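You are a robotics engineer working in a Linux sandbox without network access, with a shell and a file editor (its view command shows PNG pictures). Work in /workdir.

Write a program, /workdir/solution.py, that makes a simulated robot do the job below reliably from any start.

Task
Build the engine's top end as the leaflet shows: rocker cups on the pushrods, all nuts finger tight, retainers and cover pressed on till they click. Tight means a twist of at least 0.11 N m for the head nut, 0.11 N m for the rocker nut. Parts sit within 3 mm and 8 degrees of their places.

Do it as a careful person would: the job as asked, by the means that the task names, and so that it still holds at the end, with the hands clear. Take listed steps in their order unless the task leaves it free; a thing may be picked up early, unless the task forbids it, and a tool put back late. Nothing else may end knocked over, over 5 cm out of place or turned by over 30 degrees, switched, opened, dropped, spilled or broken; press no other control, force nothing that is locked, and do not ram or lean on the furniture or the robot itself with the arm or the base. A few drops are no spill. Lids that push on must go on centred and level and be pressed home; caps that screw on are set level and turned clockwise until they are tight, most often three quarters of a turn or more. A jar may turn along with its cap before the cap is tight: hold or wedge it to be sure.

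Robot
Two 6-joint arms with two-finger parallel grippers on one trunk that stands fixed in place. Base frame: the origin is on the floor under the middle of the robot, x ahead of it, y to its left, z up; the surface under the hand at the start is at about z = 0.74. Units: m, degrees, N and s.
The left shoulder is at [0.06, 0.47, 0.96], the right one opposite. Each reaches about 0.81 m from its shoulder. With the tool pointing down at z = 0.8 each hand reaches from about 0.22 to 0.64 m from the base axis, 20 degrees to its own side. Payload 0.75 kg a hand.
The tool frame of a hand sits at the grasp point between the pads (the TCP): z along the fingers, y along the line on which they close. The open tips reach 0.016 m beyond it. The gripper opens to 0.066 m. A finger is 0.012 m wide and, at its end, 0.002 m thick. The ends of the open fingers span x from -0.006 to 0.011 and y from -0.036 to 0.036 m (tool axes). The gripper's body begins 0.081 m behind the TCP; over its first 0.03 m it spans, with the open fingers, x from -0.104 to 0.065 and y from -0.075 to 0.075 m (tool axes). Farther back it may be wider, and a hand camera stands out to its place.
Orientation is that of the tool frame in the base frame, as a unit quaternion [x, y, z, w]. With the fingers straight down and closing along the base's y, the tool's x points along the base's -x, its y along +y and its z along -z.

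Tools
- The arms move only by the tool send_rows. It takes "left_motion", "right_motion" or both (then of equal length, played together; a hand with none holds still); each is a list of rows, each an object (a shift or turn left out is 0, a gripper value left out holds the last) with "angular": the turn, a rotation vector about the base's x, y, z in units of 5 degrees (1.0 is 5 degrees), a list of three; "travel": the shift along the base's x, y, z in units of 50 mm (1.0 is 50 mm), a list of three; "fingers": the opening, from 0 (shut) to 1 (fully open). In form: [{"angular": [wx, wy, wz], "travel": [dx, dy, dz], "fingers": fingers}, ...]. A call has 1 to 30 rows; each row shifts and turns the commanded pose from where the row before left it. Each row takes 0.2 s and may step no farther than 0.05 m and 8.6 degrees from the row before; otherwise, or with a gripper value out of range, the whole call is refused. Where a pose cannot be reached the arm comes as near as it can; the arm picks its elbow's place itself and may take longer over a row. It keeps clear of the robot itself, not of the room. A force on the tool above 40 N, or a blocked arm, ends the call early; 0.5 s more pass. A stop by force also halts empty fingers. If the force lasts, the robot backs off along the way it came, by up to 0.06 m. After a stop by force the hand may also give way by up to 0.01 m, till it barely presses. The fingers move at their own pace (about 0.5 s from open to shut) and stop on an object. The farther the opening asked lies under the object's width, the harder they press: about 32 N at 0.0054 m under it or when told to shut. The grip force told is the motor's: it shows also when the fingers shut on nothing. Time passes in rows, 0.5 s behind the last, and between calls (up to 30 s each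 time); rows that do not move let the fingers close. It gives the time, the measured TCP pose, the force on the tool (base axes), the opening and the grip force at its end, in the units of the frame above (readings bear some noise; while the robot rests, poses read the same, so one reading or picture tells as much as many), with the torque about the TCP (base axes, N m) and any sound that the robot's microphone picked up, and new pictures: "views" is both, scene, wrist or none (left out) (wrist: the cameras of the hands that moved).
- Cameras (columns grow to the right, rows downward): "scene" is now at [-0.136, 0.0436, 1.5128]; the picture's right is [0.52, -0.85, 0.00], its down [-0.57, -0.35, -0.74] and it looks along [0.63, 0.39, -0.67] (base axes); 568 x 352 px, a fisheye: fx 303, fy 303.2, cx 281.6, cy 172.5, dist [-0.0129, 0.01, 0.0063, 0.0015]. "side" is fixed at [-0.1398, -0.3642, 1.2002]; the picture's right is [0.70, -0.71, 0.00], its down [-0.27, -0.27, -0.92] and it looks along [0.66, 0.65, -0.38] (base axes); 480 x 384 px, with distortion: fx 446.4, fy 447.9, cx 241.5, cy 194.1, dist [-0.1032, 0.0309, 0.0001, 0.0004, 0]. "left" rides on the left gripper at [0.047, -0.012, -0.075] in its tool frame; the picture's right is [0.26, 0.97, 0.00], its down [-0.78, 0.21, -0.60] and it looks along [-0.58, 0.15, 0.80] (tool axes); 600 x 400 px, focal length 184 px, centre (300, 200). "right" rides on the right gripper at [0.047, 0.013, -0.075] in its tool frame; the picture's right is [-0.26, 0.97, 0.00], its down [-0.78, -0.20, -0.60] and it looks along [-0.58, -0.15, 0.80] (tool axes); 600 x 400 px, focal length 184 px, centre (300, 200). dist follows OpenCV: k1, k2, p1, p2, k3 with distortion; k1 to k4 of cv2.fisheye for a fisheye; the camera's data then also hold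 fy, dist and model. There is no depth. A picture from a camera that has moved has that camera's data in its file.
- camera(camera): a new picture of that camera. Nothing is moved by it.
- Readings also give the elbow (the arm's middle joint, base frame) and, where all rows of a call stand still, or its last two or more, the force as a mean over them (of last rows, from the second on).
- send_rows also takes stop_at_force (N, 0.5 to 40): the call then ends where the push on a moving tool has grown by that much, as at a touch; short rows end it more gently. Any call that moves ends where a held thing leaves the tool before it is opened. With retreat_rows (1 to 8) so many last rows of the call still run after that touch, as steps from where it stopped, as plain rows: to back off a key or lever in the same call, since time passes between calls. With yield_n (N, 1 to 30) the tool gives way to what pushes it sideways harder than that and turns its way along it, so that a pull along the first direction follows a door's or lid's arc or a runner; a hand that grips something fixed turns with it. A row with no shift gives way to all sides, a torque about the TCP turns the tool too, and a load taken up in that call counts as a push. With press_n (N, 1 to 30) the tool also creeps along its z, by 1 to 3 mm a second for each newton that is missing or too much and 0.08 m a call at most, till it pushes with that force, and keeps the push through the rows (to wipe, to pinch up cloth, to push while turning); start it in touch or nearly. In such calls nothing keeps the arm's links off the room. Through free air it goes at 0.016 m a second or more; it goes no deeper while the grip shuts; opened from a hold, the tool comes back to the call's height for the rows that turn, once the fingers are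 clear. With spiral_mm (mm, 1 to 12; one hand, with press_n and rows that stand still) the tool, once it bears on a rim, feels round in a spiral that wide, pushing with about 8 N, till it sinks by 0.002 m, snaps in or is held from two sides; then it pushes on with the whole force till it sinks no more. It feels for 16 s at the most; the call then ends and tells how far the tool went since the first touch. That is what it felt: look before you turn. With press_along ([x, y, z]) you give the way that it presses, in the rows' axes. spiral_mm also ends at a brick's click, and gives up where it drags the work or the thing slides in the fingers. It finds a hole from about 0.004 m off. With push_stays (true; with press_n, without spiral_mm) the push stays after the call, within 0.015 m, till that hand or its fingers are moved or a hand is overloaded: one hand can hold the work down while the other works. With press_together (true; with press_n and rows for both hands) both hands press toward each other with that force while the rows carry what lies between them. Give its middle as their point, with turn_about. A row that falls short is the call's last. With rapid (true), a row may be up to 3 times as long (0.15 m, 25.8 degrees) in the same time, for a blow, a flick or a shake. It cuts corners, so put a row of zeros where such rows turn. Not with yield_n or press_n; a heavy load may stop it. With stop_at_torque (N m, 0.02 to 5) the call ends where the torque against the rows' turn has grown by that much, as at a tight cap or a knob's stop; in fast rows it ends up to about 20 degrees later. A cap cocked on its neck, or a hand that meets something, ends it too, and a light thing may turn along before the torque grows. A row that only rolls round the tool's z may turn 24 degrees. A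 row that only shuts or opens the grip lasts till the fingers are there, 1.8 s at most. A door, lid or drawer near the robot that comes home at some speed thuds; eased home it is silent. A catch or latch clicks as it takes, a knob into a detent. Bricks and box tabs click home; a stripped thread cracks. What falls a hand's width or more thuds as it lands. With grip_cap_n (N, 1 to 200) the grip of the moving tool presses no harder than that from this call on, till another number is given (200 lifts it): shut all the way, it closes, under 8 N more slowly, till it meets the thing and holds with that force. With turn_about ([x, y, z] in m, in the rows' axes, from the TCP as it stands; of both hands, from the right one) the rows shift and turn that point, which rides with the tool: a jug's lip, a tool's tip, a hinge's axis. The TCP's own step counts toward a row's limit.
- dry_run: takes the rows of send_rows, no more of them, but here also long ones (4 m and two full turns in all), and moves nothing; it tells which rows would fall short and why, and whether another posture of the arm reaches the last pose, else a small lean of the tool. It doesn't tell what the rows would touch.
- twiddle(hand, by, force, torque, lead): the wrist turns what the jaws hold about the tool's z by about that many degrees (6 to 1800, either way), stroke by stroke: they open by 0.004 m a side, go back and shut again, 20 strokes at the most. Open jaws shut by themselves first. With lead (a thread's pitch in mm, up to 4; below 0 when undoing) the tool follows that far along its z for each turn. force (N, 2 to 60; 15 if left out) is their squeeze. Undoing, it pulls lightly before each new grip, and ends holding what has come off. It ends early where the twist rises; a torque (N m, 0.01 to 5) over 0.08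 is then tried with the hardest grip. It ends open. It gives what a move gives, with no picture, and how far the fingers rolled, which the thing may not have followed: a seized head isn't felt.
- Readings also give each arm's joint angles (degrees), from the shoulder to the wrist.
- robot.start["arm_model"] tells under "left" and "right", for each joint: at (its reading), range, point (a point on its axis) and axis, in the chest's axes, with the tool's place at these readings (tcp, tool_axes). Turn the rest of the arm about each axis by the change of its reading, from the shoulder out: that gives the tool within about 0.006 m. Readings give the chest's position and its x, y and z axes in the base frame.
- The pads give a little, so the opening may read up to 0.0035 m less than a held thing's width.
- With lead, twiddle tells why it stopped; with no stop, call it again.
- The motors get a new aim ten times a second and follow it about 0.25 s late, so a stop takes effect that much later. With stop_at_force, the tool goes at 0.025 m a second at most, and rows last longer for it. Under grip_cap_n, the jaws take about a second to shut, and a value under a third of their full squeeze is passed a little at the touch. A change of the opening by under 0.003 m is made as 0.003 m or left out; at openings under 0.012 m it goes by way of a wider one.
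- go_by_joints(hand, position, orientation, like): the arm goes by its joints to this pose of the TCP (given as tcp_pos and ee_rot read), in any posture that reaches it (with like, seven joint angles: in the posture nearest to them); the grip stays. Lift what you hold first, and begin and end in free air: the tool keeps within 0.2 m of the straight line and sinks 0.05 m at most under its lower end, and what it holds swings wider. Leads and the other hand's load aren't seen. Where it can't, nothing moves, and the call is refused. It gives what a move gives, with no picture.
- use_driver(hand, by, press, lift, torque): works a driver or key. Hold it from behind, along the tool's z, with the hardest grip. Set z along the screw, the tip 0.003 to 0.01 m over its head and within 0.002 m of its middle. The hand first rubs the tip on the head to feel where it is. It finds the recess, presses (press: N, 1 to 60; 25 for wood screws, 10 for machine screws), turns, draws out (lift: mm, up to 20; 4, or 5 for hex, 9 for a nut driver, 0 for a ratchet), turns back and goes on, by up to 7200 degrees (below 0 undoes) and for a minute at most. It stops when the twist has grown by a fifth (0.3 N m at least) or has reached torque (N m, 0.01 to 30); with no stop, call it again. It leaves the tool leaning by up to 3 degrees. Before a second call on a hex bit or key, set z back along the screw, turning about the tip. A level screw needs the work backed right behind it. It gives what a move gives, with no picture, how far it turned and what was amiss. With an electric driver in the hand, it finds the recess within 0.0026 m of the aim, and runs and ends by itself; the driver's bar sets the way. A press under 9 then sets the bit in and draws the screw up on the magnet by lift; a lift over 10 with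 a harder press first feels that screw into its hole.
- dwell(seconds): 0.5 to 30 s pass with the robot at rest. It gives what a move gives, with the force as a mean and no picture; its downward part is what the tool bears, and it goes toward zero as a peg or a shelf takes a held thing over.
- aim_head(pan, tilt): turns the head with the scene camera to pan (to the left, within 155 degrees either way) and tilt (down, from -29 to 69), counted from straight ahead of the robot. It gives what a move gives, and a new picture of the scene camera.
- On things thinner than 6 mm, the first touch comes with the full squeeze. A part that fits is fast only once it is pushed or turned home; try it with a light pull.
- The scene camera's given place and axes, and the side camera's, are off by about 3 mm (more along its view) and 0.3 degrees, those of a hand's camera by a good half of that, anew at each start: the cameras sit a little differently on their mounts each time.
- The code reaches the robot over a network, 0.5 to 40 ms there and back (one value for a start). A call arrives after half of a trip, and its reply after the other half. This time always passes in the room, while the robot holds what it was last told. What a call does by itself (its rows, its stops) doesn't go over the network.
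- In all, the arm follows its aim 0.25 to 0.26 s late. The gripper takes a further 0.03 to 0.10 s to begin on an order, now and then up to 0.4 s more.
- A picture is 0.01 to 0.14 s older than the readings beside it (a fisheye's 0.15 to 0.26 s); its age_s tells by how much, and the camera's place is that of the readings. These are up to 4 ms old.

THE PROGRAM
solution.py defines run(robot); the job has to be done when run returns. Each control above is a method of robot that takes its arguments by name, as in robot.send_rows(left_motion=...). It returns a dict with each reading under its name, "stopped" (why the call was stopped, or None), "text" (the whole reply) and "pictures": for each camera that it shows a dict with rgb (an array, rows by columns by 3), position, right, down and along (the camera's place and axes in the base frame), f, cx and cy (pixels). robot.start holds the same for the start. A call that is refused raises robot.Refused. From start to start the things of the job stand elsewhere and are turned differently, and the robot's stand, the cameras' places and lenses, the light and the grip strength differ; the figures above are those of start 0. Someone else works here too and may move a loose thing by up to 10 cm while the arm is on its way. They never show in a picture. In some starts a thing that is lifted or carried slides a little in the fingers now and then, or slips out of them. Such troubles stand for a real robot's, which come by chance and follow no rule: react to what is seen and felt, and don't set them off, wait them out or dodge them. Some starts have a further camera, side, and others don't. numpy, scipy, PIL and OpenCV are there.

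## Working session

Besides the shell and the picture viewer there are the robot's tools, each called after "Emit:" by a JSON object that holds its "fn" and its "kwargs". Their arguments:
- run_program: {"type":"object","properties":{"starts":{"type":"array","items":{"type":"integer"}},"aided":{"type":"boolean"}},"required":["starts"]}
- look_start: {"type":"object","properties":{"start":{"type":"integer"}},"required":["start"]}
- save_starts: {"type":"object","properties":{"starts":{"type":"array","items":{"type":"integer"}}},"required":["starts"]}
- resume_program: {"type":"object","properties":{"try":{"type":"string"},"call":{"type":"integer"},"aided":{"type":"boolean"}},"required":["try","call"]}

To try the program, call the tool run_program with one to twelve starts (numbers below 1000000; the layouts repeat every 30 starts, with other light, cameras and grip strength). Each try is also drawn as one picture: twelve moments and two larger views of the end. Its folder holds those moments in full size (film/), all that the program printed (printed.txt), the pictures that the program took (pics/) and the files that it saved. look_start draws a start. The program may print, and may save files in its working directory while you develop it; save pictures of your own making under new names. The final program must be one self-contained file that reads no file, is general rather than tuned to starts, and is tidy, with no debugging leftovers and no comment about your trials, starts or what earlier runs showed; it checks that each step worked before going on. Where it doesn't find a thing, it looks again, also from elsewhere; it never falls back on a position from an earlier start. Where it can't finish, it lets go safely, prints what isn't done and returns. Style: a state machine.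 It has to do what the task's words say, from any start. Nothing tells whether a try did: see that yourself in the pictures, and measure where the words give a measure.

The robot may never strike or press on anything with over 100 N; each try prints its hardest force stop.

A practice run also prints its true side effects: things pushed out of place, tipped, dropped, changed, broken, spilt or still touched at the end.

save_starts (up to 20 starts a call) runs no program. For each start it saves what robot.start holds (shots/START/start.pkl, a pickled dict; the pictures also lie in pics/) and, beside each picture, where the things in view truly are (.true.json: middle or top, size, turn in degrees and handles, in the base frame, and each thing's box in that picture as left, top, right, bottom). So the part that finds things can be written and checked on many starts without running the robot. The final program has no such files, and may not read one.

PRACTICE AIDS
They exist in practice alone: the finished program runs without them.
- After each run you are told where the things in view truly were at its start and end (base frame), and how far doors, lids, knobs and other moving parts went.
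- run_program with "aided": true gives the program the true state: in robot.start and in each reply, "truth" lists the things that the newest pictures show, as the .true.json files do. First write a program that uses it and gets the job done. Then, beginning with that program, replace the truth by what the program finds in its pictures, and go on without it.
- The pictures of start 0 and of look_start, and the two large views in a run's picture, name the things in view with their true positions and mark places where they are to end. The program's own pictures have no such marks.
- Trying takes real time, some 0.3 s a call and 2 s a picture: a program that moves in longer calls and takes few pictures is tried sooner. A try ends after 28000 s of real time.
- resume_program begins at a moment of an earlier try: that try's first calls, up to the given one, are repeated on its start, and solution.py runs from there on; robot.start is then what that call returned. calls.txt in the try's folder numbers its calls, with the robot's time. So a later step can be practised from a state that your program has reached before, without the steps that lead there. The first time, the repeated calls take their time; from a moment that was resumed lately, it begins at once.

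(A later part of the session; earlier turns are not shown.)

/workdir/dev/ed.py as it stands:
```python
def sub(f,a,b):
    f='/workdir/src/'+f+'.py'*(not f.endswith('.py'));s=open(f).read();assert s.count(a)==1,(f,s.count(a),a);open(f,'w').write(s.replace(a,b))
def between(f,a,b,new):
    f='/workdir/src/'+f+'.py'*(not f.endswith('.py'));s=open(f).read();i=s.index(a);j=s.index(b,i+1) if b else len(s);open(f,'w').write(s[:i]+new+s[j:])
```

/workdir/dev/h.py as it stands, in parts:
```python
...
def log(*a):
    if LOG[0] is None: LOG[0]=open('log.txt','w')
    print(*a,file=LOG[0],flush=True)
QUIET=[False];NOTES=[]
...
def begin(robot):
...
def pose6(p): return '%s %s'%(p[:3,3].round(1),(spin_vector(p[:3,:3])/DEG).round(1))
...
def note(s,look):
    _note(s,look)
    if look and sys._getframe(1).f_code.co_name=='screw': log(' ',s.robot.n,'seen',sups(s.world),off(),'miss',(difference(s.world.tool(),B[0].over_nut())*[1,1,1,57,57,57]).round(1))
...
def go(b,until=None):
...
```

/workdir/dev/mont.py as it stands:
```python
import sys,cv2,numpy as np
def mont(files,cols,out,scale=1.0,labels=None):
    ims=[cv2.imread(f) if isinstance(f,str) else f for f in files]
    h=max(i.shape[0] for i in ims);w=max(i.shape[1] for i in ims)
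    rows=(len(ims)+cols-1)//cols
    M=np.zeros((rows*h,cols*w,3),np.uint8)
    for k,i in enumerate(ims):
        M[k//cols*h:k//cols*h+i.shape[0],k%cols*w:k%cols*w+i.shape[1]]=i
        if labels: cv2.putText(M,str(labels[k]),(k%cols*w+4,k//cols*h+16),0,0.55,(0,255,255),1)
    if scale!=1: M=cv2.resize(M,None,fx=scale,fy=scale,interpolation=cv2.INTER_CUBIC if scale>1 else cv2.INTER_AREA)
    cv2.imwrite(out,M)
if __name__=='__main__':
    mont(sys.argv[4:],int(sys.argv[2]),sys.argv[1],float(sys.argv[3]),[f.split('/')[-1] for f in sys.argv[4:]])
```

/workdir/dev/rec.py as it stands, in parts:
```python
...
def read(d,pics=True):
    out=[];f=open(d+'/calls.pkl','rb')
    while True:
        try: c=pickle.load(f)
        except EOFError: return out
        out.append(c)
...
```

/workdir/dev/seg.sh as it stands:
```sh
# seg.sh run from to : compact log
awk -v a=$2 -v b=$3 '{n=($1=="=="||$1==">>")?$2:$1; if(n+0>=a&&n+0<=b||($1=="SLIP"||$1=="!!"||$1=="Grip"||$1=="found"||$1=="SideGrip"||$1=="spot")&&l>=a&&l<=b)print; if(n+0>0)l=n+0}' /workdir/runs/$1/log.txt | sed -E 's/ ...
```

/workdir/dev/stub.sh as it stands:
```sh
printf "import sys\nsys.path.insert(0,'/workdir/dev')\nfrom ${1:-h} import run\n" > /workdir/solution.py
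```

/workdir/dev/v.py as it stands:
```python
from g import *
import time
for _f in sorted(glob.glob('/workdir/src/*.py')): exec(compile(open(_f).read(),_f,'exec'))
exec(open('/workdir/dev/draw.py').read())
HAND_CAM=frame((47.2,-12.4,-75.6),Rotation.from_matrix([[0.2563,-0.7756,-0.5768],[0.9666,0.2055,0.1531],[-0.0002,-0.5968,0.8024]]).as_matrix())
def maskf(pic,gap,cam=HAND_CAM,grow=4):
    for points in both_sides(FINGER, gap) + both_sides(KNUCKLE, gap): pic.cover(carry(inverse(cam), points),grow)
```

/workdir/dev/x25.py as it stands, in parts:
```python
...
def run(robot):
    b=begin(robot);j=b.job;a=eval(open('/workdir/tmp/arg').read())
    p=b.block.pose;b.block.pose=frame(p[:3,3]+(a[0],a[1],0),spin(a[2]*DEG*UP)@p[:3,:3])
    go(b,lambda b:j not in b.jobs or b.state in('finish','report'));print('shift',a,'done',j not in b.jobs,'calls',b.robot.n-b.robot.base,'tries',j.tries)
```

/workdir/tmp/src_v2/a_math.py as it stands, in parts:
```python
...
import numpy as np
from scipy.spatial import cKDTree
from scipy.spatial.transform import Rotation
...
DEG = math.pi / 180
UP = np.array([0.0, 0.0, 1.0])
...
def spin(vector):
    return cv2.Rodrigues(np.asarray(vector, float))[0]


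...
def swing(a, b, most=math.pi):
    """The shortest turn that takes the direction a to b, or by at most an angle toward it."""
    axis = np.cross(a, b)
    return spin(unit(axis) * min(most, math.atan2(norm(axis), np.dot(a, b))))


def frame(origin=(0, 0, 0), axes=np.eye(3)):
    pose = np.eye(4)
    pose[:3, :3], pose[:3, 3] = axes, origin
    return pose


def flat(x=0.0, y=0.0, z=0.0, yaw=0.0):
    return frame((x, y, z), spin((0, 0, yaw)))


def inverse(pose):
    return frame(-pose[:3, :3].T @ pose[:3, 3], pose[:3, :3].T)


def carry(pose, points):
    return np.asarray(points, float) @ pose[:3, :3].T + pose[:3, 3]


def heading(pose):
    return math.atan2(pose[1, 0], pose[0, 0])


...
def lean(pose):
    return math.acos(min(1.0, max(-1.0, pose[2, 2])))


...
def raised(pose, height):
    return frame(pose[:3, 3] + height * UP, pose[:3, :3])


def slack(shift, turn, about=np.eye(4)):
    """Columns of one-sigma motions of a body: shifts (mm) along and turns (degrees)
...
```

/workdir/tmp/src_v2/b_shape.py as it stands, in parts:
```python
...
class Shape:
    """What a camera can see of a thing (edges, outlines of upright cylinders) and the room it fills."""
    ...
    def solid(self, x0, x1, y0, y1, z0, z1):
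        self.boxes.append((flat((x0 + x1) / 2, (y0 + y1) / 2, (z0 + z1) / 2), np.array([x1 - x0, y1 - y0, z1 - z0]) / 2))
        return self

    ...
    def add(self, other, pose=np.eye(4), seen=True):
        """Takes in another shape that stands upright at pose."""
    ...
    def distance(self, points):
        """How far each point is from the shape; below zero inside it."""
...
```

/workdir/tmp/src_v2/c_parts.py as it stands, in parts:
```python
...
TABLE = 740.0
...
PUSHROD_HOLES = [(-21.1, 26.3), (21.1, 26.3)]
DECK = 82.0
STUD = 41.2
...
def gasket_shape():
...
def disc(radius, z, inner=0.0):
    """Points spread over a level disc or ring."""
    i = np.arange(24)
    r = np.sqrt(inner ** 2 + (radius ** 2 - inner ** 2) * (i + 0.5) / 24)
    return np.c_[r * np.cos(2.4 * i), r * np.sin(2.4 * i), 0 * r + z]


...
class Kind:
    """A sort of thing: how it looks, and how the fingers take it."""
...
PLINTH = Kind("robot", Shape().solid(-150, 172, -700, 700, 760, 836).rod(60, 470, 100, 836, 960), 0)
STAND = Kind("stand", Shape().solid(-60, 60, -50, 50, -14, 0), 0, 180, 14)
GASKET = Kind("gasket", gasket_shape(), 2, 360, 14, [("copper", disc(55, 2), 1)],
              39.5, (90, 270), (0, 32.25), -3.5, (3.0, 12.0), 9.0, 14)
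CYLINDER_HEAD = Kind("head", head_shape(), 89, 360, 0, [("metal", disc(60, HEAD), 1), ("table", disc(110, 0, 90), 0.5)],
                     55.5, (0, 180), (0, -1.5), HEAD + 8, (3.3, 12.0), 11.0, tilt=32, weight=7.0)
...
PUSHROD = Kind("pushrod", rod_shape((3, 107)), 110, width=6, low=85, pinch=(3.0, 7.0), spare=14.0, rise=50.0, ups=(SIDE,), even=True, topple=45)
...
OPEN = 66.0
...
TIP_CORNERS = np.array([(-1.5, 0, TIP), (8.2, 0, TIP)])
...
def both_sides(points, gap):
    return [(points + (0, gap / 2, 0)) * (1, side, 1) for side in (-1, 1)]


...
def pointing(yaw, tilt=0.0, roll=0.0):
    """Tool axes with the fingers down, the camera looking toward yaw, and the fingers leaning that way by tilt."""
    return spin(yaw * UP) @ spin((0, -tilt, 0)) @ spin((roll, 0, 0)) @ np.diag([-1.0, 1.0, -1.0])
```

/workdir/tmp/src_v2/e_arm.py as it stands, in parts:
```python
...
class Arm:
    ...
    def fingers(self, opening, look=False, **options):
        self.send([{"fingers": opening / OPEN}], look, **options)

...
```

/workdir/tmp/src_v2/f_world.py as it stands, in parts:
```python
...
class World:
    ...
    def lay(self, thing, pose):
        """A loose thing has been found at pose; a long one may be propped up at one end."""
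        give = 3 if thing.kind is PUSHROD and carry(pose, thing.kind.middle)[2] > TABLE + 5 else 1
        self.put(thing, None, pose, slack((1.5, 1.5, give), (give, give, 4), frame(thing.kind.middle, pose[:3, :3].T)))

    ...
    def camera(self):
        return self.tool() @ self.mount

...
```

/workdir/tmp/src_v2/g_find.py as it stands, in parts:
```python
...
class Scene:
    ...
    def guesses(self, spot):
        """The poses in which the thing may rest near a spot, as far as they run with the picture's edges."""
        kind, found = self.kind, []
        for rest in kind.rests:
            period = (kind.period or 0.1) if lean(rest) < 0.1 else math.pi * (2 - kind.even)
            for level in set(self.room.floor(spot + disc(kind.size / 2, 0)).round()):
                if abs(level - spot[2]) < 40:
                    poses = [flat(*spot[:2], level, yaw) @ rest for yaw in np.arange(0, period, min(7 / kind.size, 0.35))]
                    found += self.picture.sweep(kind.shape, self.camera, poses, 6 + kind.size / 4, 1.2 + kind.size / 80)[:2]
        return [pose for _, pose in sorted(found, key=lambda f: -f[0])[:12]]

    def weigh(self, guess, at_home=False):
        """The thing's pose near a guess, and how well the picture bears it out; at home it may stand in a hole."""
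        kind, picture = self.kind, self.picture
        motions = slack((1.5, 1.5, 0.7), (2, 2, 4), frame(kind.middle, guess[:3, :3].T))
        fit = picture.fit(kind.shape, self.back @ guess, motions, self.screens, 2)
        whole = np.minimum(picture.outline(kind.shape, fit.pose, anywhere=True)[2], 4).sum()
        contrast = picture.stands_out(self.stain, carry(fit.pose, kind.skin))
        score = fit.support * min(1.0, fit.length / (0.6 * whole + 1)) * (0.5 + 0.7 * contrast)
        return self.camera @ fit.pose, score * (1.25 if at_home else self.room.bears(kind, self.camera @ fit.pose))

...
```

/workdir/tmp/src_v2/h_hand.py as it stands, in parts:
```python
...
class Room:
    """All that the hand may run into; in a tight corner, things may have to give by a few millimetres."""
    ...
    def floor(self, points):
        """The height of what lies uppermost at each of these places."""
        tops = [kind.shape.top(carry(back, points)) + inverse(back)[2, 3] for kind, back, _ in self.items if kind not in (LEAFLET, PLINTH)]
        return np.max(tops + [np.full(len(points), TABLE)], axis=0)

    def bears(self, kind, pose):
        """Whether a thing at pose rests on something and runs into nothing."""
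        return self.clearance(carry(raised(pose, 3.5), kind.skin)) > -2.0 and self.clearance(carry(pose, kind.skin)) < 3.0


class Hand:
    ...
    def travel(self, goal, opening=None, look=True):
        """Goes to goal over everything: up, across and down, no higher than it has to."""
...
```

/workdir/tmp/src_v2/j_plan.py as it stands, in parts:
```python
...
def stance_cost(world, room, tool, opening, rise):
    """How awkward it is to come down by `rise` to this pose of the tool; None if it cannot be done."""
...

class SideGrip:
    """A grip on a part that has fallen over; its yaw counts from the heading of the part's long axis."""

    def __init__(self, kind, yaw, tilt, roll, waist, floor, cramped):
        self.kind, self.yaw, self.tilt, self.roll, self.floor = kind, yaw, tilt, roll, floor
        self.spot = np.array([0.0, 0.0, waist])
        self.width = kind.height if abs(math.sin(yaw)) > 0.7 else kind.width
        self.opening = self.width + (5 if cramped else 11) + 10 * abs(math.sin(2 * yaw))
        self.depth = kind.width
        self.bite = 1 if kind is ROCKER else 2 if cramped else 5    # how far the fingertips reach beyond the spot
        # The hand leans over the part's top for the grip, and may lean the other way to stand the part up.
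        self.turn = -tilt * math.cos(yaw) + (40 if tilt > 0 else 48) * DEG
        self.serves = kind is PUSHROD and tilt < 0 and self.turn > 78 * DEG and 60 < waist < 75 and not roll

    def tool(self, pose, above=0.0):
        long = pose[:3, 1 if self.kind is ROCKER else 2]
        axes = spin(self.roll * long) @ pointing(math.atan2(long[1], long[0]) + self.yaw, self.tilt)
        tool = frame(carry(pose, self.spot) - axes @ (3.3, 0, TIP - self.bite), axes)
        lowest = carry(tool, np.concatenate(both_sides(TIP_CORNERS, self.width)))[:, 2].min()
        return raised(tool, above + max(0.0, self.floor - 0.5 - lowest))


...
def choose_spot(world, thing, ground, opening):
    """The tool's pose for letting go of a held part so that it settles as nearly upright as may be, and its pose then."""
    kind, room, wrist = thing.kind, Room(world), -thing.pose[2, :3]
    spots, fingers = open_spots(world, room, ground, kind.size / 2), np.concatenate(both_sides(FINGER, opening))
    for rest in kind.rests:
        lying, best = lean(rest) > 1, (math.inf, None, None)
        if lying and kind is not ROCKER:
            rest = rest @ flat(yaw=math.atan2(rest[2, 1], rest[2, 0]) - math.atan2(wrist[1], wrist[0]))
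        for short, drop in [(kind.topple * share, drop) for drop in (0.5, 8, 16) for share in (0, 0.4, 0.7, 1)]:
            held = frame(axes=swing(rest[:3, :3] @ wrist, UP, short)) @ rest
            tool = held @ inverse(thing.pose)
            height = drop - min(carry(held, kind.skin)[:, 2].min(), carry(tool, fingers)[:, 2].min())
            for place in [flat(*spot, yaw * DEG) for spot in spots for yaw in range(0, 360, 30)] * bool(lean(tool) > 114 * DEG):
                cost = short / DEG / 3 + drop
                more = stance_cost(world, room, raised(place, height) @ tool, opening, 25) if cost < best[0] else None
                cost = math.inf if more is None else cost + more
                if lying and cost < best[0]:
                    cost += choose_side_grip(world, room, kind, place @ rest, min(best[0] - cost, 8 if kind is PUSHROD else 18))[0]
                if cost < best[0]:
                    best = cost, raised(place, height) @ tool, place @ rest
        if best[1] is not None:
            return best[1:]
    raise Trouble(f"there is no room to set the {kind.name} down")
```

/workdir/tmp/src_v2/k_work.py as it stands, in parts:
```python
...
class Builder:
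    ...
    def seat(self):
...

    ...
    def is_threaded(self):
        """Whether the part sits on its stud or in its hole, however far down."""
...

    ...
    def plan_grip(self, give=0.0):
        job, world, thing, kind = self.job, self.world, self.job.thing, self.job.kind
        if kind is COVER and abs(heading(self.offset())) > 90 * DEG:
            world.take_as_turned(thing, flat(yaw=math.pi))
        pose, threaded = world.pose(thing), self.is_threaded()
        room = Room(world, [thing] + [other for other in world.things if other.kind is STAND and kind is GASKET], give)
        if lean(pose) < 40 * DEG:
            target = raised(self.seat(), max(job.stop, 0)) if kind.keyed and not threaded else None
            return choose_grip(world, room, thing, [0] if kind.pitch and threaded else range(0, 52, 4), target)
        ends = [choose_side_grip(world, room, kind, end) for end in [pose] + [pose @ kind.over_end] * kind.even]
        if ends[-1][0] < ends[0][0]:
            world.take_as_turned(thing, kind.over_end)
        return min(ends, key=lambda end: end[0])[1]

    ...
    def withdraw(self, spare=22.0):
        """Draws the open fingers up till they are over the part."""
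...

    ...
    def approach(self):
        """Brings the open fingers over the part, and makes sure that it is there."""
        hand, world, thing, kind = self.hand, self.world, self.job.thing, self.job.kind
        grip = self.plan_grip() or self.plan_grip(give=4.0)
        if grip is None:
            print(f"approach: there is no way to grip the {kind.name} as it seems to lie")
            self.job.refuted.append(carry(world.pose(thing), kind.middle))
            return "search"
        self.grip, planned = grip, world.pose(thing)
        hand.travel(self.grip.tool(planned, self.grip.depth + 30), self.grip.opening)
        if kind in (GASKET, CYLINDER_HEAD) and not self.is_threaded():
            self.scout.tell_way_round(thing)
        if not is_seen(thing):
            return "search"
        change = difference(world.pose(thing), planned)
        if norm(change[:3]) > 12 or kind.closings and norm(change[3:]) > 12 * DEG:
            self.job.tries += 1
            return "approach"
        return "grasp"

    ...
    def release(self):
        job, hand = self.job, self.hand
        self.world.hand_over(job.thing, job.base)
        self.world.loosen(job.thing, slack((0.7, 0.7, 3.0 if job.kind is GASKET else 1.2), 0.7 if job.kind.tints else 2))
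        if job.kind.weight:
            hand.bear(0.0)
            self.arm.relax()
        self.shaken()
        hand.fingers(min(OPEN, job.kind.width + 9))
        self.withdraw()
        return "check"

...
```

```bash
cd /workdir/dev; python3 - <<'E'
from ed import *
sub('a_math',"from scipy.spatial import cKDTree","from scipy.optimize import linprog\nfrom scipy.spatial import cKDTree")
sub('c_parts',"DECK = 82.0","LANDS = [(90, 39.5), (0, 34.5), (180, 34.5), (270, 9.5)]    # of the gasket: bearing from the middle of its bore, and width\nDECK = 82.0")
sub('c_parts',"""STAND = Kind("stand", Shape().solid(-60, 60, -50, 50, -14, 0), 0, 180, 14)
GASKET = Kind("gasket", gasket_shape(), 2, 360, 14, [("copper", disc(55, 2), 1)],
              39.5, (90, 270), (0, 32.25), -3.5, (3.0, 12.0), 9.0, 14)
""","""STAND = Kind("stand", Shape().solid(-45, -31, -52, 52, -14, 0).solid(31, 45, -52, 52, -14, 0).solid(-45, 45, -7, 7, -14, -11), 0, 180, 14)
GASKET = Kind("gasket", gasket_shape(), 2, 360, 14, [("copper", disc(55, 2), 1)],
              39.5, range(0, 360, 90), low=-3.5, pinch=(3.0, 12.0), spare=9.0, force=14)
""")
sub('h_hand','''    def bears(self, kind, pose):''','''    def settled(self, kind, pose):
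        """The pose in which a flat thing comes to rest on what lies under it."""
        points = np.mgrid[-kind.size / 2:kind.size / 2:3, -kind.size / 2:kind.size / 2:3, 1:2].reshape(3, -1).T
        points = points[kind.shape.distance(points) < 0]
        *slope, height = linprog((0, 0, 1), -points, -self.floor(carry(pose, points)), bounds=(None, None)).x
        return flat(*pose[:2, 3], height, heading(pose)) @ frame(axes=swing(UP, (-slope[0], -slope[1], 1)))

    def bears(self, kind, pose):''')
sub('g_find','''        return [pose for _, pose in sorted(found, key=lambda f: -f[0])[:12]]
''','''        poses = [pose for _, pose in sorted(found, key=lambda f: -f[0])[:12]]
        aslant = [self.room.settled(kind, pose) for pose in poses if kind is GASKET]
        return poses + [pose for pose in aslant if DEG < lean(pose) < 40 * DEG]
''')
sub('g_find',"motions = slack((1.5, 1.5, 0.7), (2, 2, 4), frame(kind.middle, guess[:3, :3].T))",
"motions = slack(3, 4) if kind is GASKET else slack((1.5, 1.5, 0.7), (2, 2, 4), frame(kind.middle, guess[:3, :3].T))")
sub('f_world','''a long one may be propped up at one end."""
        give = 3 if thing.kind is PUSHROD and''','''a long or flat one may be propped up at one end."""
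        give = 3 if thing.kind in (PUSHROD, GASKET) and''')
sub('j_plan','''class SideGrip:''','''class LandGrip:
    """A grip on the gasket, which may lie aslant, across one of the lands between its bore and its rim."""

    def __init__(self, bearing, width, yaw, tilt):
        self.yaw, self.tilt = yaw, tilt
        self.spot = (0, -15, 2) + (27.5 + width / 2) * spin(bearing * UP)[:, 0]
        self.width, self.opening = width, width + GASKET.spare
        self.depth = GASKET.height - GASKET.low
        self.serves = width == GASKET.width

    def tool(self, pose, above=0.0):
        axes, tips = pointing(self.yaw, self.tilt), np.concatenate(both_sides(TIP_CORNERS, self.width))
        tool = frame(self.spot - axes @ GASKET.pinch, axes)
        tool = pose @ raised(tool, GASKET.low - carry(tool, tips)[:, 2].min())
        return raised(tool, above + max(0.0, TABLE - 0.8 - carry(tool, tips)[:, 2].min()))


def choose_land_grip(world, room, pose, target):
    """The handiest grip on the gasket; best is one that serves at the target too."""
    best = (math.inf, None)
    for bearing, width in LANDS:
        for tilt in range(0, 52, 4):
            for yaw in (bearing - 90, bearing + 90):
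                grip, cost = LandGrip(bearing * DEG, width, yaw * DEG, tilt * DEG), tilt / 8 + GASKET.width - width
                stance = stance_cost(world, room, grip.tool(pose), grip.opening, GASKET.rise) if cost < best[0] else None
                if stance is None:
                    continue
                onward = 0.0 if target is None else stance_cost(world, room, grip.tool(target), width + 8, GASKET.rise)
                grip.serves = grip.serves and onward is not None
                cost += stance + (onward if grip.serves else 15)
                if cost < best[0]:
                    best = cost, grip
    return best[1]


class SideGrip:''')
sub('j_plan','''    kind, room, wrist = thing.kind, Room(world), -thing.pose[2, :3]
''','''    kind, room, wrist = thing.kind, Room(world), -thing.pose[2, :3]
    stands = [stand.pose for stand in world.things if stand.kind is STAND and kind is GASKET]
    for pose in [stand @ flat(yaw=yaw * DEG) for stand in stands for yaw in (0, 180, 90, -90)]:
        tool = raised(pose, 1.5) @ inverse(thing.pose)
        if stance_cost(world, room, tool, opening, 25) is not None:
            return tool, pose
''')
sub('k_work','''        pose, threaded = world.pose(thing), self.is_threaded()
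        room = Room(world, [thing] + [other for other in world.things if other.kind is STAND and kind is GASKET], give)
        if lean(pose) < 40 * DEG:
            target = raised(self.seat(), max(job.stop, 0)) if kind.keyed and not threaded else None
            return''','''        pose, threaded, room = world.pose(thing), self.is_threaded(), Room(world, [thing], give)
        target = raised(self.seat(), max(job.stop, 0)) if kind.keyed and not threaded else None
        if kind is GASKET:
            return choose_land_grip(world, room, pose, target)
        if lean(pose) < 40 * DEG:
            return''')
sub('k_work',"        hand.fingers(min(OPEN, job.kind.width + 9))\n        self.withdraw()\n        return \"check\"","        hand.fingers(min(OPEN, self.grip.width + 9))\n        self.withdraw()\n        return \"check\"")
E
cat > x28.py <<'E'
"""the gasket is let fall again and again, at places along its way"""
from h import *
import h
def run(robot):
    QUIET[0]=True
    n=int(os.getcwd().split('start')[-1]);rng=np.random.default_rng(n)
    b=begin(robot);go(b,lambda b:b.job and b.job.kind is GASKET and b.state=='carry')
    j=b.job;home=j.home.copy();w=b.world
    for k in range(int(open('/workdir/tmp/arg').read())):
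        if b.state!='carry': break
        j.yaw=0.0;mode=rng.choice(['low','low','way']);a=rng.uniform(0,2*np.pi);r=rng.uniform(20,75)
        if mode=='low': p=flat(*(home[:2,3]+r*np.array([np.cos(a),np.sin(a)])),home[2,3]+40,heading(home)+rng.normal()*.3)
        else:
            s=rng.uniform(.1,1);q=b.seat()
            p=flat(*(home[:2,3]*(1-s)+q[:2,3]*s+rng.normal(size=2)*8),q[2,3]+63,heading(home)*(1-s)+heading(q)*s)
        top=Room(w).floor(carry(p,disc(85,0))).max();p[2,3]=max(p[2,3],top+25)
        try: b.hand.travel(p@inverse(j.thing.pose))
        except Trouble as e: print('no way',e)
        b.arm.fingers(b.arm.gap+9,False);b.arm.fingers(0,False);b.hand.note(False)
        t=[t for t in b.robot.camera(camera='scene').get('truth',[]) if t['name'].startswith('copper')]
        t=(np.array(t[0]['centre'])*1000) if t else None
        log('FORCED',mode,pose6(p),t);n0=b.robot.n;NOTES.clear();j.tries=0;b.state='recover'
        go(b,lambda b:b.state in('carry','finish','report') or j not in b.jobs or j.tries>7)
        print(k,n0,mode,'at',(t-home[:3,3]).round().astype(int) if t is not None else None,b.state,'calls',b.robot.n-n0,'tries',j.tries,' '.join(NOTES).replace('approach: there is ','').replace(' the gasket','')[:230])
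    if b.state=='carry':
        NOTES.clear();go(b,lambda b:j not in b.jobs or b.state in('finish','report'));print('done',j not in b.jobs,NOTES)
E
cd ..; echo 8 > tmp/arg; sh dev/stub.sh x28; grep -n "grip.kind\|\.grip\.\(roll\|rake\)" src/*.py; cd dev; python3 -c "import h"; python3 lint.py 2>&1 | tail -3
```

```text
unknown attrs ['x', 'start', 'Refused', 'send_rows', 'go_by_joints', 'query', 'aim_head']
unused attrs []
long lines [] 2500
```

Emit:
{"fn": "run_program", "kwargs": {"starts": [144,146,147,148,149,150], "aided": true}}

```text
start 144: the program ran to its end; ended at 1251 s after 259 calls; force stops 0; side effects: none; picture: runs/074_start144/film.png
truly, at the start (base frame, m): copper head gasket middle [0.315, 0.583, 0.755], turned -75.0 degrees; cylinder head middle [0.511, 0.574, 0.784], turned -66.0 degrees; engine pushrod middle [0.511, -0.024, 0.805], turned -119.0 degrees; rocker arm middle [0.439, 0.028, 0.757], turned -119.0 degrees; valve spring middle [0.493, 0.067, 0.761], turned -119.0 degrees; engine pushrod middle [0.484, -0.072, 0.805], turned -119.0 degrees; rocker arm middle [0.417, -0.011, 0.757], turned -119.0 degrees; head nut middle [0.412, 0.169, 0.761], turned -119.0 degrees; head nut middle [0.384, 0.118, 0.761], turned -119.0 degrees; head nut middle [0.356, 0.068, 0.761], turned -119.0 degrees; head nut middle [0.327, 0.017, 0.761], turned -119.0 degrees; spring retainer middle [0.464, 0.14, 0.754], turned -119.0 degrees; rocker nut middle [0.421, -0.062, 0.757], turned -119.0 degrees; spring retainer middle [0.44, 0.096, 0.754], turned -119.0 degrees; rocker nut middle [0.369, -0.032, 0.757], turned -119.0 degrees; valve cover middle [0.46, 0.764, 0.785], turned -120.0 degrees
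truly, at the end (base frame, m): locating dowel middle [0.445, 0.394, 0.824], turned -90.0 degrees; copper head gasket middle [0.242, 0.583, 0.748], turned -67.0 degrees; cylinder head middle [0.511, 0.574, 0.784], turned -66.0 degrees; engine pushrod middle [0.511, -0.024, 0.805], turned -119.0 degrees; rocker arm middle [0.439, 0.028, 0.757], turned -119.0 degrees; valve spring middle [0.493, 0.067, 0.761], turned -119.0 degrees; engine pushrod middle [0.484, -0.072, 0.805], turned -119.0 degrees; rocker arm middle [0.417, -0.011, 0.757], turned -119.0 degrees; head nut middle [0.412, 0.169, 0.761], turned -119.0 degrees; head nut middle [0.384, 0.118, 0.761], turned -119.0 degrees; head nut middle [0.356, 0.068, 0.761], turned -119.0 degrees; head nut middle [0.327, 0.017, 0.761], turned -119.0 degrees; spring retainer middle [0.464, 0.14, 0.754], turned -119.0 degrees; rocker nut middle [0.421, -0.062, 0.757], turned -119.0 degrees; spring retainer middle [0.44, 0.096, 0.754], turned -119.0 degrees; rocker nut middle [0.369, -0.032, 0.757], turned -119.0 degrees
no way the gasket has left the fingers
0 51 low at [27 10  1] carry calls 10 tries 1 0.97/0 0.97/0
no way the gasket has left the fingers
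1 66 way at [32 14  1] carry calls 10 tries 1 0.95/0 0.97/0
2 80 low at [21 38  1] carry calls 13 tries 1 0.95/0 0.96/0
3 97 low at [59 28  0] carry calls 21 tries 2 0.89/11 0.90/11 set 1.00/0
4 122 low at [45 35  1] carry calls 12 tries 1 0.91/0 0.91/0
5 138 way at [ 16 -46   0] carry calls 10 tries 1 0.96/10 0.96/10
6 152 low at [-71   0  -6] approach calls 107 tries 8 0.09/8 0.10/4 0.07/3 0.13/1 0.13/8 0.09/4 0.18/9 0.14/8 0.28/13 - 0.09/6 0.14/5 0.18/11 0.14/5 0.11/11 0.08/4 0.19/14 0.18/6 0.10/8 0.08/0 0.14/5 0.15/10 0.16/7 0.11/1 0.08/1 0.20/14 0.22/11 0.09/4 0.09/3 0.14/8 0.16/10 0.26/3 0.1

start 146: the program ran to its end; ended at 1030 s after 205 calls; force stops 0; side effects: none; picture: runs/074_start146/film.png
truly, at the start (base frame, m): locating dowel middle [0.464, 0.19, 0.76], turned -64.0 degrees; locating dowel middle [0.487, 0.145, 0.76], turned -64.0 degrees; copper head gasket middle [0.317, 0.504, 0.755], turned -110.0 degrees; cylinder head middle [0.504, 0.586, 0.784], turned -94.0 degrees; valve spring middle [0.411, 0.163, 0.761], turned -64.0 degrees; engine pushrod middle [0.517, 0.082, 0.805], turned -64.0 degrees; rocker arm middle [0.434, 0.052, 0.757], turned -64.0 degrees; valve spring middle [0.433, 0.118, 0.761], turned -64.0 degrees; engine pushrod middle [0.542, 0.033, 0.805], turned -64.0 degrees; rocker arm middle [0.454, 0.012, 0.757], turned -64.0 degrees; head nut middle [0.303, 0.11, 0.761], turned -64.0 degrees; head nut middle [0.329, 0.058, 0.761], turned -64.0 degrees; head nut middle [0.354, 0.006, 0.761], turned -64.0 degrees; head nut middle [0.38, -0.046, 0.761], turned -64.0 degrees; spring retainer middle [0.357, 0.137, 0.754], turned -64.0 degrees; rocker nut middle [0.498, -0.014, 0.757], turned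 -64.0 degrees
truly, at the end (base frame, m): locating dowel middle [0.446, 0.393, 0.824], turned -69.0 degrees; locating dowel middle [0.445, 0.286, 0.824], turned -40.0 degrees; copper head gasket middle [0.417, 0.401, 0.813], turned -129.0 degrees; cylinder head middle [0.504, 0.586, 0.784], turned -94.0 degrees; valve spring middle [0.411, 0.163, 0.761], turned -64.0 degrees; engine pushrod middle [0.517, 0.082, 0.805], turned -64.0 degrees; rocker arm middle [0.434, 0.052, 0.757], turned -64.0 degrees; valve spring middle [0.433, 0.118, 0.761], turned -64.0 degrees; engine pushrod middle [0.542, 0.033, 0.805], turned -64.0 degrees; rocker arm middle [0.454, 0.012, 0.757], turned -64.0 degrees; head nut middle [0.303, 0.11, 0.761], turned -64.0 degrees; head nut middle [0.329, 0.058, 0.761], turned -64.0 degrees; head nut middle [0.354, 0.006, 0.761], turned -64.0 degrees; head nut middle [0.38, -0.046, 0.761], turned -64.0 degrees; spring retainer middle [0.357, 0.137, 0.754], turned -64.0 degrees; rocker nut middle [0.498, -0.014, 0.757], turned -64.0 degrees
0 50 way at [  21 -125   -9] carry calls 36 tries 4 0.56/4 0.58/4 set 0.77/0 [lift: has left the fingers] 1.00/0 0.97/0
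1 91 way at [ 21 -38   1] carry calls 10 tries 1 0.82/0 0.78/0
2 105 way at [  99 -107   59] approach calls 100 tries 8 0.23/9 0.15/14 0.32/10 0.23/11 0.04/4 0.09/0 0.10/1 0.16/12 0.25/0 0.09/10 [no way to grip the ga] 0.09/2 0.13/0 0.12/0 - - 0.12/10 0.12/5 0.17/13 0.10/11 [no way to grip the ga] 0.18/20 0.12/1 0.12/0 - - 0.13/8 0.12/5 0.17/13 0.1

start 147: the program ran to its end; ended at 449 s after 140 calls; force stops 0; side effects: none; picture: runs/074_start147/film.png
truly, at the start (base frame, m): locating dowel middle [0.528, 0.184, 0.76], turned -92.0 degrees; locating dowel middle [0.526, 0.134, 0.76], turned -92.0 degrees; copper head gasket middle [0.308, 0.519, 0.755], turned -108.0 degrees; cylinder head middle [0.53, 0.575, 0.784], turned -82.0 degrees; valve spring middle [0.468, 0.186, 0.761], turned -92.0 degrees; engine pushrod middle [0.524, 0.064, 0.805], turned -92.0 degrees; rocker arm middle [0.436, 0.077, 0.757], turned -92.0 degrees; valve spring middle [0.466, 0.136, 0.761], turned -92.0 degrees; engine pushrod middle [0.522, 0.009, 0.805], turned -92.0 degrees; rocker arm middle [0.434, 0.032, 0.757], turned -92.0 degrees; head nut middle [0.348, 0.19, 0.761], turned -92.0 degrees; head nut middle [0.346, 0.132, 0.761], turned -92.0 degrees; head nut middle [0.344, 0.074, 0.761], turned -92.0 degrees; head nut middle [0.342, 0.016, 0.761], turned -92.0 degrees; spring retainer middle [0.408, 0.188, 0.754], turned -92.0 degrees; rocker nut middle [0.461, -0.011, 0.757], turned -92.0 degrees
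truly, at the end (base frame, m): locating dowel middle [0.445, 0.394, 0.824], turned -70.0 degrees; locating dowel middle [0.445, 0.286, 0.824], turned -50.0 degrees; copper head gasket middle [0.406, 0.287, 0.813], turned -21.0 degrees; cylinder head middle [0.53, 0.575, 0.784], turned -82.0 degrees; valve spring middle [0.467, 0.186, 0.761], turned -92.0 degrees; engine pushrod middle [0.524, 0.065, 0.805], turned -92.0 degrees; rocker arm middle [0.436, 0.077, 0.757], turned -92.0 degrees; valve spring middle [0.466, 0.136, 0.761], turned -92.0 degrees; engine pushrod middle [0.522, 0.01, 0.805], turned -92.0 degrees; rocker arm middle [0.434, 0.032, 0.757], turned -92.0 degrees; head nut middle [0.348, 0.19, 0.761], turned -92.0 degrees; head nut middle [0.346, 0.132, 0.761], turned -92.0 degrees; head nut middle [0.344, 0.074, 0.761], turned -92.0 degrees; head nut middle [0.342, 0.016, 0.761], turned -92.0 degrees; spring retainer middle [0.408, 0.188, 0.754], turned -92.0 degrees; rocker nut middle [0.461, -0.01, 0.757], turned -92.0 degrees
0 49 low at [  7 -55   0] carry calls 11 tries 1 0.83/10 0.78/10
1 64 way at [ 23 -38   1] carry calls 12 tries 1 0.86/0 0.83/0
2 80 low at [-24 -12   1] carry calls 10 tries 1 0.84/0 0.85/0
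3 94 low at [21  0  1] carry calls 10 tries 1 0.91/0 0.92/0
4 108 way at [ 136 -180  110] next calls 32 tries 3 [grasp: the fingers missed] [grasp: the fingers missed]

start 148: the program ran to its end; ended at 530 s after 121 calls; force stops 0; side effects: wj gasket on the floor; picture: runs/074_start148/film.png
truly, at the start (base frame, m): locating dowel middle [0.571, 0.106, 0.76], turned -114.0 degrees; locating dowel middle [0.55, 0.061, 0.76], turned -114.0 degrees; copper head gasket middle [0.307, 0.458, 0.755], turned -85.0 degrees; cylinder head middle [0.537, 0.531, 0.784], turned -74.0 degrees; valve spring middle [0.516, 0.131, 0.761], turned -114.0 degrees; engine pushrod middle [0.522, -0.003, 0.805], turned -114.0 degrees; rocker arm middle [0.445, 0.042, 0.757], turned -114.0 degrees; valve spring middle [0.496, 0.085, 0.761], turned -114.0 degrees; engine pushrod middle [0.5, -0.054, 0.805], turned -114.0 degrees; rocker arm middle [0.427, 0.001, 0.757], turned -114.0 degrees; head nut middle [0.406, 0.179, 0.761], turned -114.0 degrees; head nut middle [0.383, 0.127, 0.761], turned -114.0 degrees; head nut middle [0.359, 0.074, 0.761], turned -114.0 degrees; head nut middle [0.336, 0.021, 0.761], turned -114.0 degrees; spring retainer middle [0.461, 0.155, 0.754], turned -114.0 degrees; rocker nut middle [0.436, -0.049, 0.757], turned -114.0 degrees
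truly, at the end (base frame, m): locating dowel middle [0.445, 0.394, 0.824], turned -90.0 degrees; locating dowel middle [0.445, 0.286, 0.824], turned -67.0 degrees; copper head gasket middle [0.041, 0.266, 0.031], turned -97.0 degrees; cylinder head middle [0.537, 0.531, 0.784], turned -74.0 degrees; valve spring middle [0.515, 0.131, 0.761], turned -114.0 degrees; engine pushrod middle [0.522, -0.003, 0.805], turned -114.0 degrees; rocker arm middle [0.445, 0.042, 0.757], turned -114.0 degrees; valve spring middle [0.495, 0.085, 0.761], turned -114.0 degrees; engine pushrod middle [0.499, -0.053, 0.805], turned -114.0 degrees; rocker arm middle [0.427, 0.001, 0.757], turned -114.0 degrees; head nut middle [0.406, 0.18, 0.761], turned -114.0 degrees; head nut middle [0.382, 0.127, 0.761], turned -114.0 degrees; head nut middle [0.359, 0.074, 0.761], turned -114.0 degrees; head nut middle [0.335, 0.021, 0.761], turned -114.0 degrees; spring retainer middle [0.461, 0.155, 0.754], turned -114.0 degrees; rocker nut middle [0.436, -0.049, 0.757], turned -114.0 degrees
0 50 low at [-266 -196 -723] recover calls 71 tries 8 0.12/0 0.12/1 0.11/30 0.10/1 0.10/36 0.14/1 0.15/4 0.15/8 0.13/1 [search: is nowhere to be seen] 0.12/4 0.16/13 0.09/1 0.07/0 0.10/29 0.15/9 0.15/2 0.18/13 0.13/3 [search: is nowhere to be seen] 0.12/5 0.15/13 0.11/4 0.06/9 0.10/0

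start 149: the program ran to its end; ended at 609 s after 151 calls; force stops 0; side effects: none; picture: runs/074_start149/film.png
truly, at the start (base frame, m): locating dowel middle [0.567, 0.103, 0.76], turned -116.0 degrees; locating dowel middle [0.544, 0.058, 0.76], turned -116.0 degrees; copper head gasket middle [0.306, 0.553, 0.755], turned -100.0 degrees; cylinder head middle [0.537, 0.537, 0.784], turned -96.0 degrees; valve spring middle [0.513, 0.13, 0.761], turned -116.0 degrees; engine pushrod middle [0.513, -0.004, 0.805], turned -116.0 degrees; rocker arm middle [0.439, 0.044, 0.757], turned -116.0 degrees; valve spring middle [0.491, 0.085, 0.761], turned -116.0 degrees; engine pushrod middle [0.489, -0.054, 0.805], turned -116.0 degrees; rocker arm middle [0.419, 0.003, 0.757], turned -116.0 degrees; head nut middle [0.405, 0.183, 0.761], turned -116.0 degrees; head nut middle [0.38, 0.131, 0.761], turned -116.0 degrees; head nut middle [0.354, 0.079, 0.761], turned -116.0 degrees; head nut middle [0.328, 0.027, 0.761], turned -116.0 degrees; spring retainer middle [0.459, 0.156, 0.754], turned -116.0 degrees; rocker nut middle [0.426, -0.047, 0.757], turned -116.0 degrees
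truly, at the end (base frame, m): locating dowel middle [0.445, 0.394, 0.824], turned -92.0 degrees; locating dowel middle [0.445, 0.286, 0.824], turned -70.0 degrees; copper head gasket middle [0.425, 0.375, 0.83], turned -109.0 degrees; cylinder head middle [0.537, 0.537, 0.784], turned -96.0 degrees; valve spring middle [0.513, 0.13, 0.761], turned -116.0 degrees; engine pushrod middle [0.514, -0.005, 0.805], turned -116.0 degrees; rocker arm middle [0.439, 0.043, 0.757], turned -116.0 degrees; valve spring middle [0.491, 0.085, 0.761], turned -116.0 degrees; engine pushrod middle [0.489, -0.054, 0.805], turned -116.0 degrees; rocker arm middle [0.419, 0.003, 0.757], turned -116.0 degrees; head nut middle [0.406, 0.183, 0.761], turned -116.0 degrees; head nut middle [0.38, 0.131, 0.761], turned -116.0 degrees; head nut middle [0.354, 0.079, 0.761], turned -116.0 degrees; head nut middle [0.329, 0.027, 0.761], turned -116.0 degrees; spring retainer middle [0.459, 0.156, 0.754], turned -116.0 degrees; rocker nut middle [0.426, -0.047, 0.757], turned -116.0 degrees
0 49 low at [ 2 29  1] carry calls 13 tries 1 0.93/0 0.93/0
1 66 low at [-23   8   1] carry calls 10 tries 1 0.92/0 0.93/0
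2 80 way at [ 143 -191   93] recover calls 71 tries 8 [grasp: the fingers missed] 0.03/8 0.57/53 - 0.20/18 0.24/0 0.25/3 0.20/13 0.22/8 0.23/10 0.14/7 [search: is nowhere to be seen] 0.14/5 0.15/3 0.11/2 0.04/1 0.05/25 0.11/0 0.13/3 0.26/46 0.19/11 [search: is nowhere to be seen] 0.1

start 150: the program ran to its end; ended at 855 s after 233 calls; force stops 0; side effects: none; picture: runs/074_start150/film.png
truly, at the start (base frame, m): locating dowel middle [0.566, 0.089, 0.76], turned -111.0 degrees; locating dowel middle [0.548, 0.042, 0.76], turned -111.0 degrees; copper head gasket middle [0.355, 0.532, 0.755], turned -76.0 degrees; cylinder head middle [0.53, 0.536, 0.784], turned -76.0 degrees; valve spring middle [0.51, 0.11, 0.761], turned -111.0 degrees; engine pushrod middle [0.522, -0.023, 0.805], turned -111.0 degrees; rocker arm middle [0.444, 0.018, 0.757], turned -111.0 degrees; valve spring middle [0.492, 0.064, 0.761], turned -111.0 degrees; engine pushrod middle [0.503, -0.075, 0.805], turned -111.0 degrees; rocker arm middle [0.427, -0.024, 0.757], turned -111.0 degrees; head nut middle [0.398, 0.153, 0.761], turned -111.0 degrees; head nut middle [0.377, 0.099, 0.761], turned -111.0 degrees; head nut middle [0.356, 0.045, 0.761], turned -111.0 degrees; head nut middle [0.335, -0.009, 0.761], turned -111.0 degrees; spring retainer middle [0.454, 0.132, 0.754], turned -111.0 degrees; rocker nut middle [0.439, -0.074, 0.757], turned -111.0 degrees
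truly, at the end (base frame, m): locating dowel middle [0.445, 0.394, 0.824], turned -80.0 degrees; locating dowel middle [0.445, 0.286, 0.824], turned -67.0 degrees; copper head gasket middle [0.456, 0.34, 0.823], turned -90.0 degrees; cylinder head middle [0.53, 0.536, 0.784], turned -76.0 degrees; valve spring middle [0.51, 0.11, 0.761], turned -111.0 degrees; engine pushrod middle [0.522, -0.023, 0.805], turned -111.0 degrees; rocker arm middle [0.444, 0.018, 0.757], turned -111.0 degrees; valve spring middle [0.492, 0.064, 0.761], turned -111.0 degrees; engine pushrod middle [0.503, -0.075, 0.805], turned -111.0 degrees; rocker arm middle [0.428, -0.024, 0.757], turned -111.0 degrees; head nut middle [0.398, 0.153, 0.761], turned -111.0 degrees; head nut middle [0.377, 0.099, 0.761], turned -111.0 degrees; head nut middle [0.356, 0.045, 0.761], turned -111.0 degrees; head nut middle [0.335, -0.009, 0.761], turned -111.0 degrees; spring retainer middle [0.454, 0.132, 0.754], turned -111.0 degrees; rocker nut middle [0.439, -0.074, 0.757], turned -111.0 degrees
0 58 low at [ 45 -19  -5] carry calls 22 tries 2 0.91/8 0.90/8 set 0.79/0
1 84 low at [-20 -46  -2] carry calls 27 tries 2 0.10/2 0.11/13 0.16/2 0.12/6 0.12/8 0.54/12 0.53/12 set 0.82/0
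2 115 low at [-14  41   1] carry calls 12 tries 1 0.85/0 0.87/0
3 131 low at [-52 -42  -2] carry calls 19 tries 1 0.12/9 0.16/10 0.19/14 0.13/2 0.15/3 0.47/11 0.51/11
4 154 low at [ 12 -40   0] carry calls 11 tries 1 0.82/4 0.77/3
5 169 low at [59 -3 -3] carry calls 21 tries 2 0.85/9 0.87/8 set 0.81/0
6 194 low at [ 19 -26   1] carry calls 12 tries 1 0.79/0 0.79/0
7 210 low at [ 12 -27   1] carry calls 12 tries 1 0.75/0 0.78/0
done True []
```

```bash
cd /workdir; grep -h "^!! DROP" runs/0[0-6]*/log.txt | python3 -c "
import sys,re,numpy as np
seen=set();out=[]
for l in sys.stdin:
    m=re.match(r'!! DROP (.*) at \d+ t [\d.]+ \[([^]]*)\] \[[^]]*\] home \[([^]]*)\]',l)
    if not m: continue
    p=np.array(m[2].split(),float);h=np.array(m[3].split(),float);k=(m[1],tuple(h.round(-1)))
    if k in seen: continue
    seen.add(k);out.append((m[1],int(np.hypot(*(p-h)[:2])),int(p[2]-h[2])))
print(len(out),[o for o in out if o[0] in('gasket','head','cover')]);print(sorted(o[1] for o in out))
"; cd dev; python3 - <<'E'
from rec import *
from mont import mont
ims=[];lab=[]
for d,ns in(('144',(155,156,157)),('146',(108,109,110)),('147',(111,112,117,126,138,139)),('149',(83,92,94))):
    C=read('/workdir/runs/074_start'+d)
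    for n in ns:
        while n<len(C)-1 and not(isinstance(C[n][2],dict) and 'left' in C[n][2]['pictures']): n+=1
        if 'left' in C[n][2]['pictures']: ims.append(cv2.imdecode(C[n][2]['pictures']['left']['rgb'],1)[:,:,::-1].copy());lab.append(d+':%d'%n)
mont(ims,5,'/workdir/tmp/m.png',0.6,lab)
E
sh seg.sh 074_start147 108 141 130 | grep -v "^ *>>" | head -60
```

```text
88 [('gasket', 1, 126), ('gasket', 4, 83), ('gasket', 1, 127), ('gasket', 0, 132), ('cover', 10, 163), ('cover', 5, 74), ('cover', 33, 203), ('cover', 7, 99), ('cover', 8, 72), ('cover', 9, 163), ('head', 13, 47), ('cover', 0, 29), ('cover', 19, 201), ('cover', 6, 146), ('gasket', 3, 124), ('head', 13, 153), ('cover', 9, 205), ('cover', 269, 208)]
[0, 0, 0, 0, 0, 0, 1, 1, 1, 1, 1, 1, 1, 2, 2, 2, 3, 3, 3, 3, 3, 3, 4, 4, 4, 5, 5, 5, 5, 5, 5, 5, 6, 6, 6, 6, 7, 8, 8, 9, 9, 10, 10, 10, 13, 13, 13, 14, 15, 15, 15, 16, 17, 19, 19, 20, 22, 22, 27, 28, 30, 31, 33, 33, 33, 37, 38, 38, 41, 41, 43, 65, 67, 71, 96, 97, 98, 100, 103, 108, 110, 116, 123, 130, 131, 151, 170, 269]
== 108 recover gasket left 17 tries 0
 110 fingers F[0 0 0] gap 48.1 
 111 line F[1 0 0] gap 48.1 head:0.67 OFF [3.3 -8.3 60.2] [-0.7 0.4 -1.1]
== 111 search gasket left 17 tries 0
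 112 travel F[0 1 9] gap 48.0 head:0.65 OFF [0. 0. 0.] [0. 0. 0.]
== 112 approach gasket left 17 tries 1
 114 travel F[-2 1 1] gap 48.1 OFF [0.4 1.2 2.3] [1.1 -0.1 -0.1]
== 114 grasp gasket left 17 tries 1
 115 line F[3 0 17] gap 47.8 OFF [0.6 1.3 2.1] [1. 0. -0.1]
 116 line F[0 -1 20] gap 47.7 OFF [0.6 1.4 2.1] [1. 0.1 -0.1]
 117 line F[4 -1 21] gap 47.6 OFF [0.7 1.5 2.1] [1. 0.1 -0.1]
 118 line F[4 0 24] gap 47.6 OFF [0.7 1.5 2.1] [1. 0.1 -0.1]
 119 fingers F[3 -1 10] gap 0.0 
!! grasp: the fingers missed the gasket
== 119 recover gasket left 17 tries 2
 121 fingers F[2 0 0] gap 48.8 
 122 line F[1 -1 -3] gap 48.8 OFF [0.7 1.5 2.1] [1. 0.1 -0.1]
== 122 approach gasket left 17 tries 2
 124 travel F[0 -1 1] gap 48.8 head:0.67 OFF [0.7 1.5 2.1] [1. 0.1 -0.1]
== 124 grasp gasket left 17 tries 2
 125 line F[-2 0 4] gap 48.8 head:0.66 OFF [0.7 1.5 2.1] [1. 0.1 -0.1]
 126 line F[1 1 14] gap 48.6 head:0.67 OFF [0.7 1.5 2.1] [1. 0.1 -0.1]
 127 line F[-1 3 14] gap 48.5 head:0.67 OFF [0.7 1.5 2.1] [1. 0.1 -0.1]
 128 line F[1 2 14] gap 48.5 head:0.66 OFF [0.7 1.5 2.1] [1. 0.1 -0.1]
 129 fingers F[-4 1 12] gap 0.0 
!! grasp: the fingers missed the gasket
== 129 recover gasket left 17 tries 3
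 131 fingers F[-2 1 1] gap 48.2 
 132 line F[0 1 -1] gap 48.2 head:0.67 OFF [0.7 1.5 2.1] [1. 0.1 -0.1]
== 132 approach gasket left 17 tries 3
 134 travel F[1 0 1] gap 48.2 OFF [0.3 1.5 1.9] [1. -0.2 -0.3]
== 134 grasp gasket left 17 tries 3
 135 line F[1 0 2] gap 48.2 OFF [0.1 1.6 1.7] [0.9 -0.3 -0.3]
 136 line F[1 0 2] gap 48.2 OFF [0. 1.6 1.7] [0.8 -0.3 -0.4]
 137 fingers F[1 2 6] gap 39.0 
== 137 insert gasket left 17 tries 3
 138 line F[4 -4 -13] gap 38.9 held [3.4 -32.1 13.6] 16 OFF [-0.4 1.1 0.8] [0.3 0.4 -0.8]
== 138 release gasket left 17 tries 3
 139 fingers F[0 0 -1] gap 48.9 
 140 line F[1 -1 -1] gap 48.9 OFF [-0.5 -0. -1.1] [-0.2 0.1 -0.3]
== 140 check gasket left 17 tries 3
```

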